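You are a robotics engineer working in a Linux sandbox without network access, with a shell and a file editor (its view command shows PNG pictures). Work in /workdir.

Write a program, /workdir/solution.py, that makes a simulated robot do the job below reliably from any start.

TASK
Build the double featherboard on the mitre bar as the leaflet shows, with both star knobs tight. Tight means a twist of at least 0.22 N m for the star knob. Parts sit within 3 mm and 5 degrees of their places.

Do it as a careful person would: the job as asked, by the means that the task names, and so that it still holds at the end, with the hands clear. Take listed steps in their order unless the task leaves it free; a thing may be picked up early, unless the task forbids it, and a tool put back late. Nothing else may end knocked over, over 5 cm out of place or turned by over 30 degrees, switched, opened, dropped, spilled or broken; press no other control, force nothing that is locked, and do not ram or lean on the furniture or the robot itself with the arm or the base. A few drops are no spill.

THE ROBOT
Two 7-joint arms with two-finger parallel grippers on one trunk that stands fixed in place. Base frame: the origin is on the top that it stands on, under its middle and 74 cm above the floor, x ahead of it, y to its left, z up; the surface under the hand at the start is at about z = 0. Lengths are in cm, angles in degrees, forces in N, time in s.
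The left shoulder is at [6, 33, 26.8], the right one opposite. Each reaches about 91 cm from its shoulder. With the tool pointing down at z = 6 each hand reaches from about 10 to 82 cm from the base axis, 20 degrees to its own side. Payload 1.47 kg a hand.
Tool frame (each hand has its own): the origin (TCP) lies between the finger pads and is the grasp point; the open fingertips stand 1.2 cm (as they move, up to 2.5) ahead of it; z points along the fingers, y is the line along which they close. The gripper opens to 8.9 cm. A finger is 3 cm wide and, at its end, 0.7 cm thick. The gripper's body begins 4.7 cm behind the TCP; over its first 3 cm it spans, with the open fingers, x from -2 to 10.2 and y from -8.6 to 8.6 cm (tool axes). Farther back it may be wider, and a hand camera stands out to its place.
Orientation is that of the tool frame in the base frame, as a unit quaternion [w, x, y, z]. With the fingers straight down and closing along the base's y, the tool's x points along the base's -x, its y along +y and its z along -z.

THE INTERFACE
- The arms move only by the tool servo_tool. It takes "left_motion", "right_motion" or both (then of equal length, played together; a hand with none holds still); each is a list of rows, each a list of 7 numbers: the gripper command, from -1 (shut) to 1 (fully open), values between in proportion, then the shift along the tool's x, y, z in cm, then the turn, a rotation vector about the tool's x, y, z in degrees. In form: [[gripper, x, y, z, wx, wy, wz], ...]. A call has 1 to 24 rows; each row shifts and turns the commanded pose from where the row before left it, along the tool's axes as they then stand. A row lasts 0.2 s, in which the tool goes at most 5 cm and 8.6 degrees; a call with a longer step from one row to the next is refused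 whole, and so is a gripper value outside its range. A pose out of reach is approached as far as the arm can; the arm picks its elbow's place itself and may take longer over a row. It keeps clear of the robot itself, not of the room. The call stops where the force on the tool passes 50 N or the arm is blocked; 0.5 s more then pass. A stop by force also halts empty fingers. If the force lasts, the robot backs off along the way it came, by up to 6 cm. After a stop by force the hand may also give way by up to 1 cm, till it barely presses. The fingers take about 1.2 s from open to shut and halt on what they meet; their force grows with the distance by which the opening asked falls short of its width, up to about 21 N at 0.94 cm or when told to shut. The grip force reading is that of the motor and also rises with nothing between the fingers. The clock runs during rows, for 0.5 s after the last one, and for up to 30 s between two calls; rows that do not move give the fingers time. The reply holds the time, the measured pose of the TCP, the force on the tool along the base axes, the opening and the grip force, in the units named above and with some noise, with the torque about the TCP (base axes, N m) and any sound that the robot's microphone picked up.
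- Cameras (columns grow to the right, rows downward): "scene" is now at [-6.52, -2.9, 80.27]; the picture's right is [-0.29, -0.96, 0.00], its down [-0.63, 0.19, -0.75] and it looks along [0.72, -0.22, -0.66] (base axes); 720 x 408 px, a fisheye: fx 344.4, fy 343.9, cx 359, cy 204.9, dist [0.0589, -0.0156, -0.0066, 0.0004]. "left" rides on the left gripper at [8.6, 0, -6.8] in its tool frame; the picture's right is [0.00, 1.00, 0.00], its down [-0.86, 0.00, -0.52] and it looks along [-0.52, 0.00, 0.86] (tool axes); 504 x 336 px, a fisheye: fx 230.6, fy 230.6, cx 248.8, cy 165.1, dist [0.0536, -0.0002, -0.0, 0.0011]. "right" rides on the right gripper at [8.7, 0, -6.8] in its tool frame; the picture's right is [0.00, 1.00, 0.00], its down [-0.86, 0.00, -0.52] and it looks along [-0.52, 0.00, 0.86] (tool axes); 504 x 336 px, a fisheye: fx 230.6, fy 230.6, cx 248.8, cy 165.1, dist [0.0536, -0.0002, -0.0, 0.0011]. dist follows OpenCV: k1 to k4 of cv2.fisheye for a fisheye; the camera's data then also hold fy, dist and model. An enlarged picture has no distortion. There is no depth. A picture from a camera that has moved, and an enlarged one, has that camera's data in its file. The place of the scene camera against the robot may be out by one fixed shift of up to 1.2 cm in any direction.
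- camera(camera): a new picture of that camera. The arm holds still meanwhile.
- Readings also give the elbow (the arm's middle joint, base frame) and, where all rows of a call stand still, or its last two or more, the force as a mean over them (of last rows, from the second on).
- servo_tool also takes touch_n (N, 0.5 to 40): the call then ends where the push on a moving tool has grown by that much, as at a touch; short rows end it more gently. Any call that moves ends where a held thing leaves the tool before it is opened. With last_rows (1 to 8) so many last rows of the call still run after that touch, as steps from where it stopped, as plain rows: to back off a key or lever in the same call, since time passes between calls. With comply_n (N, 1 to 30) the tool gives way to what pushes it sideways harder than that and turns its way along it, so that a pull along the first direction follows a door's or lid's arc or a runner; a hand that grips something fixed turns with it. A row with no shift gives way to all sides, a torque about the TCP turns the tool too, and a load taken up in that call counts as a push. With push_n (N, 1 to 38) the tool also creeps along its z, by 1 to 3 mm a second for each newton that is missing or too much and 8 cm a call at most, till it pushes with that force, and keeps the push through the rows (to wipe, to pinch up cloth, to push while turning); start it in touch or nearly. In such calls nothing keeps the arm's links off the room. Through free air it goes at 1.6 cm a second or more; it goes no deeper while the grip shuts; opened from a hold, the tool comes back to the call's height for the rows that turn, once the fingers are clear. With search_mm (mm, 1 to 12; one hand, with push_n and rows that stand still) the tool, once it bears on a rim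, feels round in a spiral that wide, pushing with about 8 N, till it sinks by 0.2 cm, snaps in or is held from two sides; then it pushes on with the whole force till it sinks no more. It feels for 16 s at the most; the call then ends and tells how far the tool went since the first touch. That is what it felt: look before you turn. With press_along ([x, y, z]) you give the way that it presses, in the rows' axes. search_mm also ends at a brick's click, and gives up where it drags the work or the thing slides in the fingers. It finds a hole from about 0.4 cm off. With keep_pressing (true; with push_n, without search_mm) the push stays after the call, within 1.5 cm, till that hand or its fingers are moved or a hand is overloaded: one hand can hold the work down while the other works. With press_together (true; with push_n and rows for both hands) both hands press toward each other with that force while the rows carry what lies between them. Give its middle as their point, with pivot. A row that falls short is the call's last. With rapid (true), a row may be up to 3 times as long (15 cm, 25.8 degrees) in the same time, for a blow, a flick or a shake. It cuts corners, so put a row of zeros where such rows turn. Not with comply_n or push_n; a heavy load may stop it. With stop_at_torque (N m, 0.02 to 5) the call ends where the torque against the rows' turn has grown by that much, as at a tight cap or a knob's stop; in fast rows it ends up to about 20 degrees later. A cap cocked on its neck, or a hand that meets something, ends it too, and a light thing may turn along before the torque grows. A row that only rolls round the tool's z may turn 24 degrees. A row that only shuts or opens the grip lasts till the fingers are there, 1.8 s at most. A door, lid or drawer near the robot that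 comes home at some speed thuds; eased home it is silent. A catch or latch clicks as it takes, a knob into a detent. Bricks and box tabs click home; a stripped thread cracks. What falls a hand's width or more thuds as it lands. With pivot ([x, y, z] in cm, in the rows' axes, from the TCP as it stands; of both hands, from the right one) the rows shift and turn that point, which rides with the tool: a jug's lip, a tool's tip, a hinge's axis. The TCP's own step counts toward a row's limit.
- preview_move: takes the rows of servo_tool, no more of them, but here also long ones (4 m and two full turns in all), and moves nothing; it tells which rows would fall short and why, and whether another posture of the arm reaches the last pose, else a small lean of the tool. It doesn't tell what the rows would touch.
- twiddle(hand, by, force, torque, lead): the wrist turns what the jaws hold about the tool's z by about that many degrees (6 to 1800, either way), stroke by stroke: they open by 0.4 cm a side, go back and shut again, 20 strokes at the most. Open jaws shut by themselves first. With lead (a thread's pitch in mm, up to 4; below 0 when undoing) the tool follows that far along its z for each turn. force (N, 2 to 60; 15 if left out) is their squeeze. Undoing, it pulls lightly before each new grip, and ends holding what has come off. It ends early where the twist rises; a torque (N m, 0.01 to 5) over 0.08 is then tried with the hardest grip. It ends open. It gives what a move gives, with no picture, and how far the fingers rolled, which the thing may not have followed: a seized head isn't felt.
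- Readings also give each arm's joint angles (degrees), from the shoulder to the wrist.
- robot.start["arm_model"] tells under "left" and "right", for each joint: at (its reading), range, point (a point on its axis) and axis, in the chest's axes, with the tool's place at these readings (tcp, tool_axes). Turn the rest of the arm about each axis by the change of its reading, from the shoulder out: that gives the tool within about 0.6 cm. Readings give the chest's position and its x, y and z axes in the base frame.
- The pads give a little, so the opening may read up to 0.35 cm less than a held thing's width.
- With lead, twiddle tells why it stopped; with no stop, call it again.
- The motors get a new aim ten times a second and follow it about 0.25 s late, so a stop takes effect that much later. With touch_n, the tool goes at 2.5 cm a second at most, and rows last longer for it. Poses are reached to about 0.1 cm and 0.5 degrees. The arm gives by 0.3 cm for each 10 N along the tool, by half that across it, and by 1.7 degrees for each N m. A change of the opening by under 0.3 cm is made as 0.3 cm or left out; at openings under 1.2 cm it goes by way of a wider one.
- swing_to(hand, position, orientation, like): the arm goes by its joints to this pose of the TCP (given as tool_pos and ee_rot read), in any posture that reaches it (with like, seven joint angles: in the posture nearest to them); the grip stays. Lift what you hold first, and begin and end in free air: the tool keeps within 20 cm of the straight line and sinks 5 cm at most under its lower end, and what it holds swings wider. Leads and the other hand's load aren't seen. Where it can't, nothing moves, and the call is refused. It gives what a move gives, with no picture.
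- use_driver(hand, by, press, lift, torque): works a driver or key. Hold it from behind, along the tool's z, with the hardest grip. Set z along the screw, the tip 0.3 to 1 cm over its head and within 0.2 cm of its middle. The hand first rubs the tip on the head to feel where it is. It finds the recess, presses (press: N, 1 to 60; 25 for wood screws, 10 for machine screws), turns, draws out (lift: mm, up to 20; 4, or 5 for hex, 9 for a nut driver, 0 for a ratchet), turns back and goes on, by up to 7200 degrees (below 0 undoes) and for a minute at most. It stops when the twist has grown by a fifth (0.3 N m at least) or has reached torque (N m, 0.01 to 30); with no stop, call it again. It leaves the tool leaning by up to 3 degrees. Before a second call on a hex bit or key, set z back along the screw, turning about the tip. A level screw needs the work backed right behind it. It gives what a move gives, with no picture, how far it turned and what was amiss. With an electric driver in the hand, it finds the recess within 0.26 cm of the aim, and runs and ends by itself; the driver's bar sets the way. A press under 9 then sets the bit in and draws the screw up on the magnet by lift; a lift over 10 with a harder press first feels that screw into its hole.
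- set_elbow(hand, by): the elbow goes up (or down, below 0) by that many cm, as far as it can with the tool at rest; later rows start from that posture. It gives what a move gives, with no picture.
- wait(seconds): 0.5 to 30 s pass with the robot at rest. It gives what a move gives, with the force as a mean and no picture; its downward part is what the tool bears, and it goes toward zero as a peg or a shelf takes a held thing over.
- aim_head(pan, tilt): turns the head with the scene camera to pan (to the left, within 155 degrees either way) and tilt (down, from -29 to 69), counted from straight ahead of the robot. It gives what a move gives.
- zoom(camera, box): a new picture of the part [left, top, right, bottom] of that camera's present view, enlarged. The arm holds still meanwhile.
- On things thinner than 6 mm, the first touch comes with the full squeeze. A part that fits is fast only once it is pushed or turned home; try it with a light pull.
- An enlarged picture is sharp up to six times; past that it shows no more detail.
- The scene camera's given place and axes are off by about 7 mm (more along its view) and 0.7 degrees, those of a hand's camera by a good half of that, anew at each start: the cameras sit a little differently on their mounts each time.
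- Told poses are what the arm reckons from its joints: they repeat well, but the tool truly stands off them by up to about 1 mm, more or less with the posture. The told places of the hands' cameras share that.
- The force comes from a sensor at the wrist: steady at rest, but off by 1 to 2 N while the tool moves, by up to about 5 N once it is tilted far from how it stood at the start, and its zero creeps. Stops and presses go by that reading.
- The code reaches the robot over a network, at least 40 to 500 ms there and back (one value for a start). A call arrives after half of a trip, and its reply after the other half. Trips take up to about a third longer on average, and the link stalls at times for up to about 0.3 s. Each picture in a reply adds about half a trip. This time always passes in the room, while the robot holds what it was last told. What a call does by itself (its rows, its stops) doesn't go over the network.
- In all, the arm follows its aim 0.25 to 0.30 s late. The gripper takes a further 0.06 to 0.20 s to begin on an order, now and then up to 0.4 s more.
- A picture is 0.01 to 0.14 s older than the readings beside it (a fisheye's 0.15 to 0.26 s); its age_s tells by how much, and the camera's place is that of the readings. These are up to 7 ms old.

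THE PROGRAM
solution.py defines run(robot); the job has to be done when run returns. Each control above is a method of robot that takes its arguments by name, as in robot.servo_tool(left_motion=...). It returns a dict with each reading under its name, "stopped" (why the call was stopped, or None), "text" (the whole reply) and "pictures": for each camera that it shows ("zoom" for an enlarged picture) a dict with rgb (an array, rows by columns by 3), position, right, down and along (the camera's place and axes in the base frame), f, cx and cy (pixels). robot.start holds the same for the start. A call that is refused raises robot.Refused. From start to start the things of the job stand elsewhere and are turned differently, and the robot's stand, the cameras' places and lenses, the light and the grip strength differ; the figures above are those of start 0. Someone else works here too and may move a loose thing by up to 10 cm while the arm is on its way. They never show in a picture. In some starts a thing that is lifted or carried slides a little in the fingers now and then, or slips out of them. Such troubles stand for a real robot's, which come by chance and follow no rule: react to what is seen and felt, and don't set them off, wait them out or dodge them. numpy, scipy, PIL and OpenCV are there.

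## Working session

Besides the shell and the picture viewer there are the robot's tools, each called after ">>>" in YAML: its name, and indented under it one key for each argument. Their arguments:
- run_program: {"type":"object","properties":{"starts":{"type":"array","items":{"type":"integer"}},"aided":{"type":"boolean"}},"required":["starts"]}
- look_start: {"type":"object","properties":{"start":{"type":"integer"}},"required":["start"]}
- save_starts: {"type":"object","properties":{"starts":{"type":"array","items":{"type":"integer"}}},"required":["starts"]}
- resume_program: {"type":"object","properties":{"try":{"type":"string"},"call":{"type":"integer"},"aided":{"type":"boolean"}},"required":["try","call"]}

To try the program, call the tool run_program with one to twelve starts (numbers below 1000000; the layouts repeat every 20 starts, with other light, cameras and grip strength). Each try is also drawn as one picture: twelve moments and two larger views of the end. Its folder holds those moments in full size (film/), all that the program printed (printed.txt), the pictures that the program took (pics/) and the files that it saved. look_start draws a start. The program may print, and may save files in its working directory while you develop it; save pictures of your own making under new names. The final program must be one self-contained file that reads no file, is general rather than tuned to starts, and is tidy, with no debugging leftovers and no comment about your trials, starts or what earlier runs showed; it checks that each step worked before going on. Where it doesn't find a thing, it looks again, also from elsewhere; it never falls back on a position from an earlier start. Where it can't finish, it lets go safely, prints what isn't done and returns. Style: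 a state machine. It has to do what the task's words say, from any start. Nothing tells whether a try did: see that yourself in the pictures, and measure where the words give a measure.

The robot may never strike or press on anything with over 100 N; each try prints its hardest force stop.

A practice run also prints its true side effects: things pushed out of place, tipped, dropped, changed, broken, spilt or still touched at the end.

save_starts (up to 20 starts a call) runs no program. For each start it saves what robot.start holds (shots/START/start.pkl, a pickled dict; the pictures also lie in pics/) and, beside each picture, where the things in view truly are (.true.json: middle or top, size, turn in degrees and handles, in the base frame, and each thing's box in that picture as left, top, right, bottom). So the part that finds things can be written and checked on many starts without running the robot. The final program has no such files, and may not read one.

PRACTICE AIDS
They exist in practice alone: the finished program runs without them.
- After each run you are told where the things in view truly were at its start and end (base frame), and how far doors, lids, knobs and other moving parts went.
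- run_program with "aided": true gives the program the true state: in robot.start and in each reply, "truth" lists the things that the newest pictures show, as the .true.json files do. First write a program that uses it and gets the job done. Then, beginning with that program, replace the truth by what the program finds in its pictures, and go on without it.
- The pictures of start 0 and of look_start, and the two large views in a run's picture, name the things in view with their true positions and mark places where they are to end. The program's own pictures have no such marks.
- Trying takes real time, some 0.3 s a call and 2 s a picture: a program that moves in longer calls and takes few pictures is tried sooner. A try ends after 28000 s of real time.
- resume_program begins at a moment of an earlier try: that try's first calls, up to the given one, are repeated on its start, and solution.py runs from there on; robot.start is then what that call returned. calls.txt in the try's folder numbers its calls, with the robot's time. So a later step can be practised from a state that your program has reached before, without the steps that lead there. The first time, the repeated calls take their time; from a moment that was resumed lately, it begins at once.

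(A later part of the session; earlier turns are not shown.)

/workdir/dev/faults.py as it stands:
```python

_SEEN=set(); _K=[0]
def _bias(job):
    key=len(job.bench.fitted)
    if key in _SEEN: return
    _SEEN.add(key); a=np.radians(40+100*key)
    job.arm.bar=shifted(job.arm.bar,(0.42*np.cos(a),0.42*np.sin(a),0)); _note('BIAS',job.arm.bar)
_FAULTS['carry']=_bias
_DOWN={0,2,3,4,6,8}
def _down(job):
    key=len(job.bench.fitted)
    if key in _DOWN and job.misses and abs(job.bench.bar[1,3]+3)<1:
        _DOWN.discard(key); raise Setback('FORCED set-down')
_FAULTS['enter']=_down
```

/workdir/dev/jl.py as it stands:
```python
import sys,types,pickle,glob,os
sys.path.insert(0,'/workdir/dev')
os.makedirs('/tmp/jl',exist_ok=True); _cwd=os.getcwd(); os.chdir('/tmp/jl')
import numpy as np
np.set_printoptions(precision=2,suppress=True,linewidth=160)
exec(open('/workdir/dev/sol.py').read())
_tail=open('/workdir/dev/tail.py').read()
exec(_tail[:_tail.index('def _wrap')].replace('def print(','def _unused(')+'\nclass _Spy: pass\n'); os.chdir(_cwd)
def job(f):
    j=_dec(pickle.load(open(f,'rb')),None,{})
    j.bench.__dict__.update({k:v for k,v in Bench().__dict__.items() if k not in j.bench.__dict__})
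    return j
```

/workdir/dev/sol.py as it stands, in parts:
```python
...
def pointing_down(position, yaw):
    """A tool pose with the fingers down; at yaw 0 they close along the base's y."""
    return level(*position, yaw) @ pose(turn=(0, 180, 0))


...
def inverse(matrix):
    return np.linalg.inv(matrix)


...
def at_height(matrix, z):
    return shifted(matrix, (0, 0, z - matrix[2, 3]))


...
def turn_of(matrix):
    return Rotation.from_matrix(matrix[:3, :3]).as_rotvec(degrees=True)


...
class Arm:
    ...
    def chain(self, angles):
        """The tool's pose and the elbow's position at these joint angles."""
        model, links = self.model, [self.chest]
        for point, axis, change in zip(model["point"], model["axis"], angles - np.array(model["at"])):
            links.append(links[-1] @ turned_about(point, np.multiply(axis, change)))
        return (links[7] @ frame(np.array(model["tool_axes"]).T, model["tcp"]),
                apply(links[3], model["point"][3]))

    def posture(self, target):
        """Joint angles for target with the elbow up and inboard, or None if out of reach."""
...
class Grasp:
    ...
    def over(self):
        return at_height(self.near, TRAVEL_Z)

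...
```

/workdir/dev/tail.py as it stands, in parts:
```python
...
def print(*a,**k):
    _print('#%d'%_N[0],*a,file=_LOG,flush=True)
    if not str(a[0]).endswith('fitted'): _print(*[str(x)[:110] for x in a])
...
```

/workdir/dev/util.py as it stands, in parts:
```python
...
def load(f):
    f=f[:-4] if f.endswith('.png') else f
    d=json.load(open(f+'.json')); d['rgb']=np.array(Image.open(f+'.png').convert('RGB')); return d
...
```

View /workdir/pics/a.png

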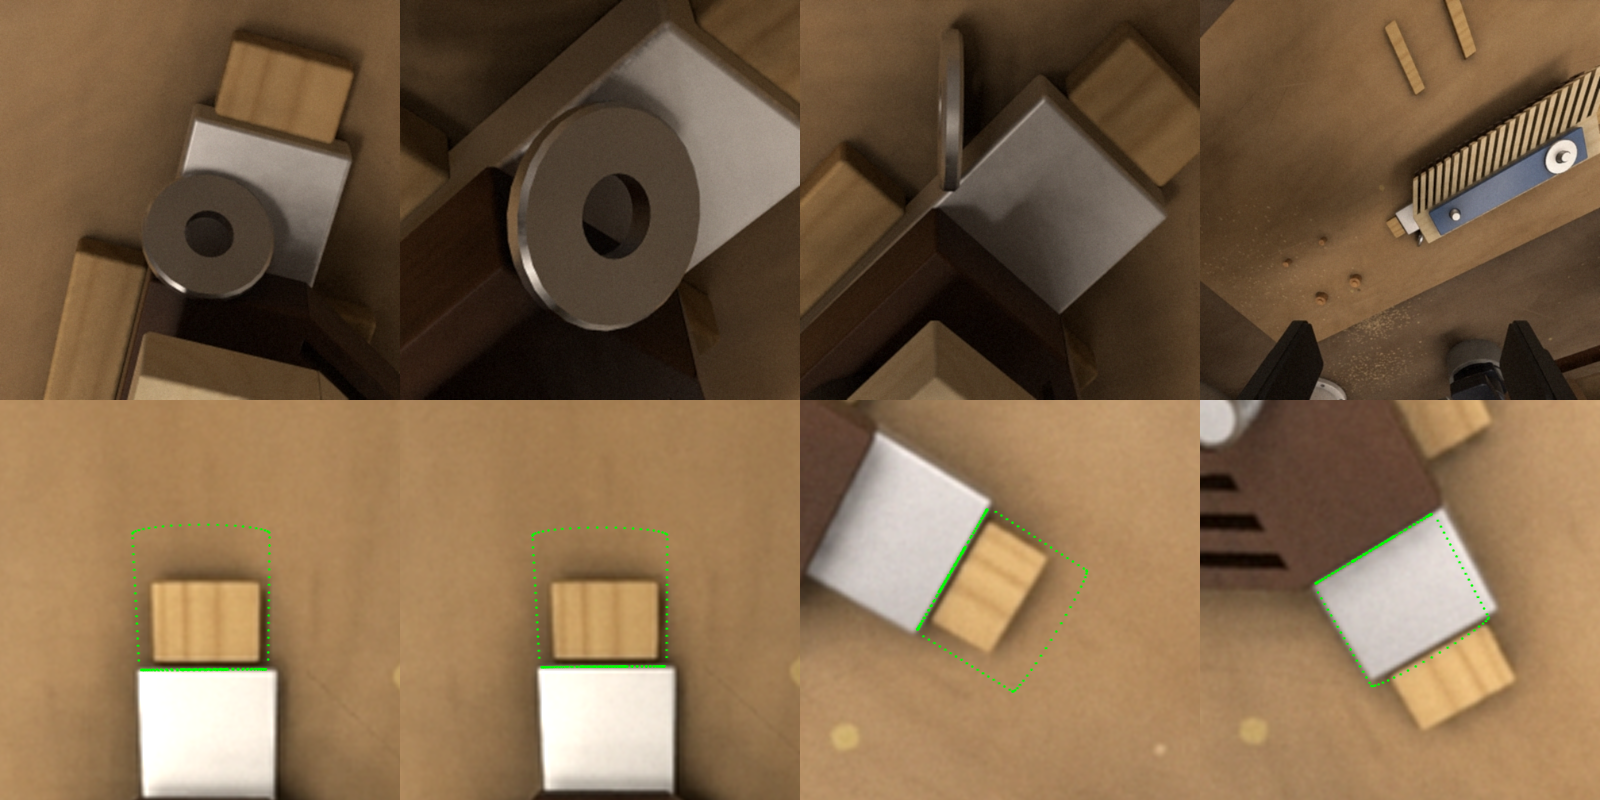

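```bash
cd /workdir && cat > dev/t_sw2.py <<'E'
exec(open('/workdir/dev/jl.py').read())
import re
np.set_printoptions(precision=1,suppress=True,linewidth=160)
j=job('/workdir/runs/072_start8814/job_156.pkl'); a=j.arms[0]; b=j.bench
S=pickle.load(open('/workdir/runs/072_start8814/state.pkl','rb'))
t=[th[1] for n,th,_,_ in S if th[0]=='rest_for'][0]; over=at_height(t,20)
print(np.array(a.model['point']),np.array(a.model['axis']),a.model['at'],a.model['tcp'])
for yaw in (-129,-131):
    s=pointing_down((32.8,-0.3,20),yaw); print(yaw,a.posture(s),a.chain(a.posture(s))[1])
rng=np.random.default_rng(0); R=np.array(a.model['range']); sols=[]
for k in range(60):
    def m(q):
        T,e=a.chain(q); return np.r_[T[:3,3]-over[:3,3],turn_of(inverse(T)@over)]
    r=least_squares(m,rng.uniform(R[:,0]*0.8,R[:,1]*0.8).clip(R[:,0]+1,R[:,1]-1),bounds=R.T,max_nfev=60)
    if r.cost<0.01: sols.append((a.chain(r.x)[1][1],r.x,a.chain(r.x)[1]))
for s in sorted(sols,key=lambda s:s[0])[::2]: print(s[1],s[2])
for d in sorted(glob.glob('/workdir/runs/0[4-7]*')):
    if not os.path.exists(d+'/trace.txt'): continue
    for l in open(d+'/trace.txt'):
        m=re.match(r'(\d+) swing_to (\w+) \S+ (\[.*?\]).* e (\S+) j4 (\S+) j7 (\S+)',l)
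        if m and abs(float(m[4]))>33.5: print(d[-13:],*m.groups())
E
python3 dev/t_sw2.py
```

```text
[[ 6.  33.   0. ]
 [ 6.  33.   0. ]
 [ 1.7 36.1 28.8]
 [ 5.7 32.8 29.8]
 [32.8 10.7 26.6]
 [32.8 10.7 26.6]
 [38.7  5.9 17. ]] [[ 0.   0.  -1. ]
 [ 0.6  0.8  0. ]
 [ 0.1 -0.1 -1. ]
 [ 0.6  0.8  0. ]
 [-0.7  0.6  0.3]
 [ 0.6  0.8 -0. ]
 [-0.   0.   1. ]] [35.23, -10.45, 4.06, 118.26, 0.85, 72.01, -141.05] [38.72, 5.86, 2.0]
-129 [  4.6  -8.7  45.  128.5   7.3  57.9  96.4] [ 4.9 29.4 56.3]
-131 [  4.6  -8.7  45.  128.5   7.3  57.9  94.4] [ 4.9 29.4 56.3]
[ -96.  -110.1   73.   138.9  164.9  172.3 -102.6] [13.9  5.6 18.2]
[  82.7  114.7 -105.1  139.3 -175.   172.6  -87.1] [14.5  6.7 15.8]
[ -97.7 -115.7   75.2  139.1 -170.4  172.6  -83.6] [14.6  6.9 15.3]
[  97.5   26.7  -87.9  132.1   75.8  100.9 -143.8] [ 9.4 19.1 52.9]
[-132.9  -38.7  139.3  113.8 -104.9  -94.3   27. ] [23.1 19.6 47.2]
[  45.3   37.7  -38.4  113.7 -105.8  -93.    27.4] [23.2 20.2 47.5]
[-171.   -31.9 -174.9  111.3 -121.6  -75.2   37.4] [25.6 29.4 48.9]
[  44.7    2.8  -27.8  133.7   62.5   79.2 -136.9] [12.  30.5 55.9]
[-172.8   -2.5 -169.8  133.9   61.4   77.8 -136.3] [12.3 31.3 55.9]
[ -10.8    2.8   28.4  133.9   60.9   77.1 -136. ] [12.4 31.7 55.9]
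[ -17.8   39.    39.5  108.5 -138.4  -63.4   51. ] [27.6 36.4 47. ]
[ -23.    42.4   47.3  107.6 -144.1  -60.7   56. ] [28.1 38.2 46.1]
[ -65.8   26.4   88.7  136.5   42.4   58.8 -123.2] [16.1 42.8 53. ]
[ -35.3   60.6   73.9  105.  -173.8  -54.    83.2] [30.3 44.1 39.9]
[ 113.4  -43.1  -88.5  138.3   24.9   50.  -110. ] [18.7 49.2 48.3]
[ -66.4   49.3   91.8  138.8   17.3   47.9 -104.2] [19.6 51.2 46.1]
[ -66.4   51.1   91.8  138.9   14.9   47.4 -102.4] [19.9 51.7 45.3]
[-61.1 115.5  99.1 134.6 -56.5  71.6 -48.8] [23.5 54.  14.9]
[114.7 -78.7 -87.9 138.5 -22.2  49.1 -74. ] [22.8 56.9 32.7]
[115.1 -84.7 -87.5 137.9 -29.3  51.6 -68.6] [23.1 57.2 29.7]
043_start7401 329 right [22.47, -12.02, 23.01] -42.18 151.9 -166.0
043_start7401 332 right [40.53, -12.02, 22.99] -38.61 129.5 -168.1
043_start7401 425 left [22.48, 5.96, 23.01] 36.48 144.3 -166.9
043_start7401 460 left [35.5, 22.97, 22.99] 39.0 145.6 -166.6
048_start7434 315 right [28.87, -12.04, 20.05] -35.4 167.2 -49.6
051_start7501 556 left [27.86, 5.69, 23.02] 35.49 139.3 -166.0
051_start7501 565 left [22.47, 5.98, 22.97] 36.5 144.4 -167.1
051_start7506 430 right [22.47, -11.9, 22.97] -42.18 151.8 -166.1
051_start7506 433 right [40.51, -11.93, 23.0] -38.5 129.1 -168.3
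051_start7506 474 left [27.71, 5.79, 23.04] 42.69 139.2 -166.1
051_start7506 492 left [27.69, 5.82, 23.01] 35.7 139.7 -166.0
051_start7506 501 left [22.46, 6.04, 23.02] 36.49 144.4 -166.9
051_start7508 289 right [32.0, -7.96, 23.01] -36.7 137.5 -166.8
058_start7601 357 right [22.4, -12.04, 23.03] -33.7 150.8 -164.1
063_start7800 497 right [22.47, -13.83, 19.98] -34.59 159.1 -117.3
070_start8701 476 right [6.38, 1.79, 20.01] -35.31 143.5 103.6
070_start8701 491 right [6.33, 1.81, 20.04] -34.41 139.8 128.9
070_start8701 681 right [8.27, 0.54, 19.93] -34.19 138.0 -23.2
070_start8701 685 right [5.91, 1.79, 19.94] -34.6 142.0 59.2
070_start8701 720 right [9.48, 1.6, 19.99] -33.51 134.0 -4.5
072_start8800 510 right [22.49, -13.74, 19.97] -34.69 159.1 -117.0
072_start8814 180 left [30.39, 2.86, 16.94] 38.99 155.1 -93.3
072_start8814 185 left [29.12, 2.54, 16.73] 39.01 155.0 -96.5
```

```bash
cd /workdir; ls; wc -l src/*.py; cat dev/build.sh
```

```text
__pycache__
dev
old
pics
runs
shots
solution.py
src
start0
  108 src/1_geometry.py
  251 src/2_shapes.py
  452 src/3_vision.py
  269 src/4_arm.py
  246 src/5_bench.py
  584 src/6_job.py
 1910 total
#!/bin/bash
# build.sh            -> clean solution.py
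# build.sh dev [run/job_N.pkl|-] [faults.py] -> with logging tail, resume state and faults
cd /workdir; cat src/[0-9]_*.py > solution.py; cp solution.py dev/sol.py
[ -n "$1" ] && cat dev/tail.py >> solution.py
if [ -n "$2" ] && [ "$2" != "-" ]; then python3 -c "
import sys,zlib,base64,re
print('_RESUME=(%s,%r)'%(re.search(r'job_(\d+)',sys.argv[1]).group(1),base64.b64encode(zlib.compress(open(sys.argv[1],'rb').read())).decode()))" "$2" >> solution.py; fi
[ -n "$3" ] && cat "$3" >> solution.py
python3 -m py_compile solution.py && python3 -m pyflakes dev/sol.py 2>/dev/null; true
```

```bash
cd /workdir; cat src/4_arm.py
```

```text
# ---------------------------------------------------------------- the arms

TRAVEL_Z = 20.0
CLEAR_Z = 15.0      # with the TCP this high, the fingers are over everything on the board
FULL_OPENING = 8.88
WRIST_LENGTH = 30.0
ELBOW_LIMIT = 26.0
SIDE_ROOM = 47.5    # farther from the bar's middle, an elbow may meet whatever stands beside the board
JOINT_MARGINS = np.array([8, 8, 8, 5, 8, 8, 8])


class Setback(Exception):
    """A step did not work out; the state machine looks again and retries."""


def leans(tool):
    """Whether a tool leans so far that the elbow wanders in straight moves."""
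    return tilt_of(tool) < 150


def fingertips(opening):
    """How far the fingertips stand ahead of the TCP."""
    return float(np.interp(opening, (0, 2.4, 3.6, 4.4, 5.6, 7.1, 8.9),
                           (2.38, 2.47, 2.40, 2.33, 2.12, 1.80, 1.18)))


def finger_corners(tool, opening):
    return apply(tool, [(x, y * (opening / 2 + 0.7), fingertips(opening))
                        for x in (-1.5, 1.5) for y in (-1, 1)])


def hand_clearance(tool, opening, obstacles):
    """The least distance between the gripper and the points in obstacles."""
    tip, half = fingertips(opening), opening / 2
    boxes = (((-1.5, half, tip - 1.6), (1.5, half + 0.8, tip)),
             ((-1.5, half, tip - 4.0), (1.5, half + 1.8, tip - 1.6)),
             ((-1.5, half, -4.7), (1.5, half + 4.2, tip - 4.0)),
             ((-2.5, 0.0, -12.0), (2.5, 8.6, -4.7)),
             ((-5.5, 0.0, -30.0), (5.5, 6.0, -10.0)),
             ((6.5, 0.0, -12.0), (10.4, 2.0, -4.7)))
    points = apply(inverse(tool), obstacles)
    points[:, 1] = np.abs(points[:, 1])
    gaps = [np.maximum(low - points, points - high) for low, high in boxes]
    return min(float((np.linalg.norm(np.maximum(gap, 0), axis=1) + np.minimum(gap.max(1), 0)).min())
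               for gap in gaps)


class Arm:
    """One arm with its gripper and camera. aim follows the pose that it was last sent to."""

    def __init__(self, robot, side):
        self.robot, self.side = robot, side
        self.outward = 1.0 if side == "left" else -1.0
        self.reading = robot.start
        self.model = robot.start["arm_model"][side]
        self.chest = frame(np.array(robot.start["chest axes"]).T, robot.start["chest position"])
        self.lens = View(robot.start["pictures"][side])
        self.camera = inverse(self.tool) @ self.lens.told
        self.mount = np.eye(4)
        self.aim = self.tool
        self.command = 1.0
        self.still = False
        self.bumps = 0
        self.bar = None

    def value(self, name):
        return np.array(self.reading[f"{self.side}_{name}"], float)

    @property
    def tool(self):
        w, x, y, z = self.value("ee_rot")
        return frame(Rotation.from_quat([x, y, z, w]).as_matrix(), self.value("tool_pos"))

    @property
    def opening(self):
        return float(self.value("gripper_width"))

    def holds(self, kind):
        return self.command < -0.9 and -0.4 < self.opening - kind.width < (0.6 if kind is KNOB else 0.2)

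    def loaded(self):
        """Whether anything at all is between the shut fingers."""
        if self.command > -0.9:
            return False
        self.rest(3)    # ends at once if the part has just left the fingers
        self.rest(5)
        return self.opening > 0.2

    def call(self, control, **arguments):
        self.still = False
        self.reading = getattr(self.robot, control)(**arguments)
        self.bumps += "blocked" in (self.reading["stopped"] or "")
        return self.reading["stopped"]

    def servo(self, rows, **options):
        rows = [[self.command, *map(float, row)] for row in rows]
        return self.call("servo_tool", **{f"{self.side}_motion": rows}, **options)

    def rest(self, rows=2):
        self.servo(np.zeros((rows, 6)))
        self.still = True

    def jaws(self, opening):
        command = float(np.clip(2 * opening / FULL_OPENING - 1, -1, 1))
        if command != self.command or abs(self.opening - opening) > 0.4:
            self.command = command
            self.rest(1)

    def twiddle(self, **arguments):
        stopped = self.call("twiddle", hand=self.side, **arguments)
        self.aim = self.tool
        self.command = -1.0 if self.value("finger_force") > 5 else 2 * self.opening / FULL_OPENING - 1
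        return stopped

    def move(self, target, speed=15.0, **options):
        """Goes to target in a straight line; returns why it stopped short, if it did."""
        start = self.aim
        shift, turn = target[:3, 3] - start[:3, 3], turn_of(inverse(start) @ target)
        count = int(np.ceil(max(np.linalg.norm(shift) / (0.2 * speed), np.linalg.norm(turn) / 8, 1)))
        rows = [np.r_[shift @ (start @ pose(turn=turn * i / count))[:3, :3], turn] / count
                for i in range(count)]
        wary = (leans(start) or leans(target)) and not options
        stage = int(np.clip(15 / speed, 1, 3)) if wary else 24
        for first in range(0, count, stage):
            elbow_limit = max(self.elbow_out() + 0.2, SIDE_ROOM)
            stopped = self.servo(rows[first:first + stage], **options)
            if wary and self.elbow_out() > elbow_limit:
                stopped = "the elbow wanders too far out"
            if stopped:
                share = (self.tool[:3, 3] - start[:3, 3]) @ shift / max(shift @ shift, 1e-6)
                self.aim = shifted(start, share * shift) @ pose(turn=np.clip(share, 0, 1) * turn)
                self.follow_tool(0.0)
                return stopped
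        self.aim = target
        self.follow_tool(0.0 if options else 0.25)
        return None

    def elbow_out(self):
        """How far the elbow stands to its own side of the bar's middle."""
        return self.outward * (self.value("elbow")[1] - (0.0 if self.bar is None else self.bar[1, 3]))

    def follow_tool(self, gain):
        """Keeps aim true: it follows the readings slowly, and at once if they are far off."""
        step = np.r_[self.tool[:3, 3] - self.aim[:3, 3], turn_of(self.tool @ inverse(self.aim))]
        lost = np.linalg.norm(step[:3]) > 0.6 or np.linalg.norm(step[3:]) > 2.0
        self.aim = nudged(self.aim, step * (1.0 if lost else gain))

    def go(self, target, speed=15.0):
        """A move through free air."""
        stopped = self.move(target, speed)
        if stopped or np.linalg.norm(self.tool[:3, 3] - target[:3, 3]) > 0.6:
            raise Setback(f"the {self.side} arm fell short: {stopped or 'out of reach'}")

    def way_to(self, target):
        """Poses that lead to target, about the vertical the way round that the wrist allows."""
        change = wrapped(yaw_of(target) - yaw_of(self.aim))
        if abs(self.value("joint angles")[6] + self.outward * change) > 165:
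            change -= 360 * np.sign(change)
        turns = np.linspace(0, change, 2 + int(abs(change) / 170))[1:-1]
        return [nudged(self.aim, (0, 0, 0, 0, 0, turn)) for turn in turns] + [target]

    def rise(self, z, speed=12.0):
        if self.aim[2, 3] < z - 0.1:
            self.move(at_height(self.aim, z), speed)

    def chain(self, angles):
        """The tool's pose and the elbow's position at these joint angles."""
        model, links = self.model, [self.chest]
        for point, axis, change in zip(model["point"], model["axis"], angles - np.array(model["at"])):
            links.append(links[-1] @ turned_about(point, np.multiply(axis, change)))
        return (links[7] @ frame(np.array(model["tool_axes"]).T, model["tcp"]),
                apply(links[3], model["point"][3]))

    def posture(self, target):
        """Joint angles for target with the elbow up and inboard, or None if out of reach."""
        def misses(angles):
            tool, elbow = self.chain(angles)
            return np.r_[tool[:3, 3] - target[:3, 3], turn_of(inverse(tool) @ target),
                         0.1 * max(0.0, self.outward * elbow[1] - ELBOW_LIMIT),
                         0.002 * angles[2] + 0.1 * max(0.0, angles[2] - 45)]

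        reach = target[:3, 3] - apply(self.chest, self.model["point"][0])
        bearing = -self.outward * np.degrees(np.arctan2(reach[1], reach[0]))
        roll = wrapped(bearing + self.outward * yaw_of(target) + 180)
        limits = np.array(self.model["range"]) + JOINT_MARGINS[:, None] * (1, -1)
        start = np.clip([bearing, 0, 10, 130, 0, 55, roll], limits[:, 0] + 1, limits[:, 1] - 1)
        result = least_squares(misses, start, bounds=limits.T, ftol=1e-4, max_nfev=40)
        elbow_bend, wrist_bend = result.x[[3, 5]]    # with the wrist straight, the elbow wanders too
        easy = result.fun[6] < 0.8 and 45 < elbow_bend < (160 if leans(target) else 180) and wrist_bend > 15
        return result.x if easy and np.abs(result.fun[:6]).max() < 0.2 else None

    def facing(self, point, opening):
        """The pose in which the hand points level toward the other, its fingertips at point."""
        return pointing_down(point, 90 * self.outward) @ leaning(90) @ pose((0, 0, -fingertips(opening)))

    def reaches(self, target):
        return all(self.posture(at) is not None for at in (target, at_height(target, TRAVEL_Z)))

    def swing(self, target):
        """Goes to target by the joints, with the elbow kept inboard; tells whether there was a way."""
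        angles = self.posture(target)
        if angles is None:
            return False
        x, y, z, w = Rotation.from_matrix(target[:3, :3]).as_quat()
        try:
            stopped = self.call("swing_to", hand=self.side, position=target[:3, 3].tolist(),
                                orientation=[w, x, y, z], like=angles.tolist())
        except self.robot.Refused:
            return False
        self.aim = self.tool if stopped else target
        self.follow_tool(0.25)
        if stopped:
            raise Setback(f"the {self.side} arm's swing was stopped: {stopped}")
        return True

    def detour(self, target):
        """Goes to target by way of upright poses; in a straight line where there is no swing."""
        if self.posture(target) is None:
            raise Setback(f"the {self.side} arm does not reach there")
        upright = [pointing_down(end[:3, 3], yaw_of(end)) for end in (self.aim, target) if leans(end)]
        for stop in upright + [target]:
            for waypoint in () if self.swing(stop) else self.way_to(stop):
                self.go(waypoint, 10.0)

    def travel(self, target):
        """Takes the hand up, over and down to target."""
        way = np.linalg.norm(target[:3, 3] - self.aim[:3, 3])
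        turn = angle_between(self.aim, target)
        if way < 6 and turn < 20 and min(target[2, 3], self.aim[2, 3]) > CLEAR_Z:
            if way > 0.3 or turn > 1:
                self.go(target)
            return
        self.rise(TRAVEL_Z)
        if self.aim[2, 3] < CLEAR_Z:
            raise Setback(f"the {self.side} hand does not get clear of the board")
        over = at_height(target, max(TRAVEL_Z, target[2, 3]))
        if not self.swing(over):
            self.detour(over)
        if target[2, 3] < TRAVEL_Z:
            self.go(target)

    def look(self, points, margin=0.5):
        """An enlarged picture of the points and what lies within margin of them."""
        if not self.still:
            self.rest()
        around = np.vstack([np.eye(3), -np.eye(3)]) * margin
        points = (np.asarray(points)[:, None] + around).reshape(-1, 3)
        camera = self.tool @ self.camera    # placed by the same readings that the arm moves by
        picture = self.robot.zoom(camera=self.side, box=zoom_box(self.lens, camera @ self.mount, points))
        return View({**picture["pictures"]["zoom"], "position": camera[:3, 3]}, self.mount)


class Head:
    """The scene camera."""

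    def __init__(self, robot):
        self.robot = robot
        self.mount = np.eye(4)
        self.lens = None

    def turn(self, pan, tilt):
        self.robot.aim_head(pan=pan, tilt=tilt)
        self.lens = View(self.robot.camera(camera="scene")["pictures"]["scene"])

    def look(self, box):
        frame_box = zoom_box(self.lens, self.lens.told @ self.mount, box_corners(box))
        return View(self.robot.zoom(camera="scene", box=frame_box)["pictures"]["zoom"], self.mount)
```

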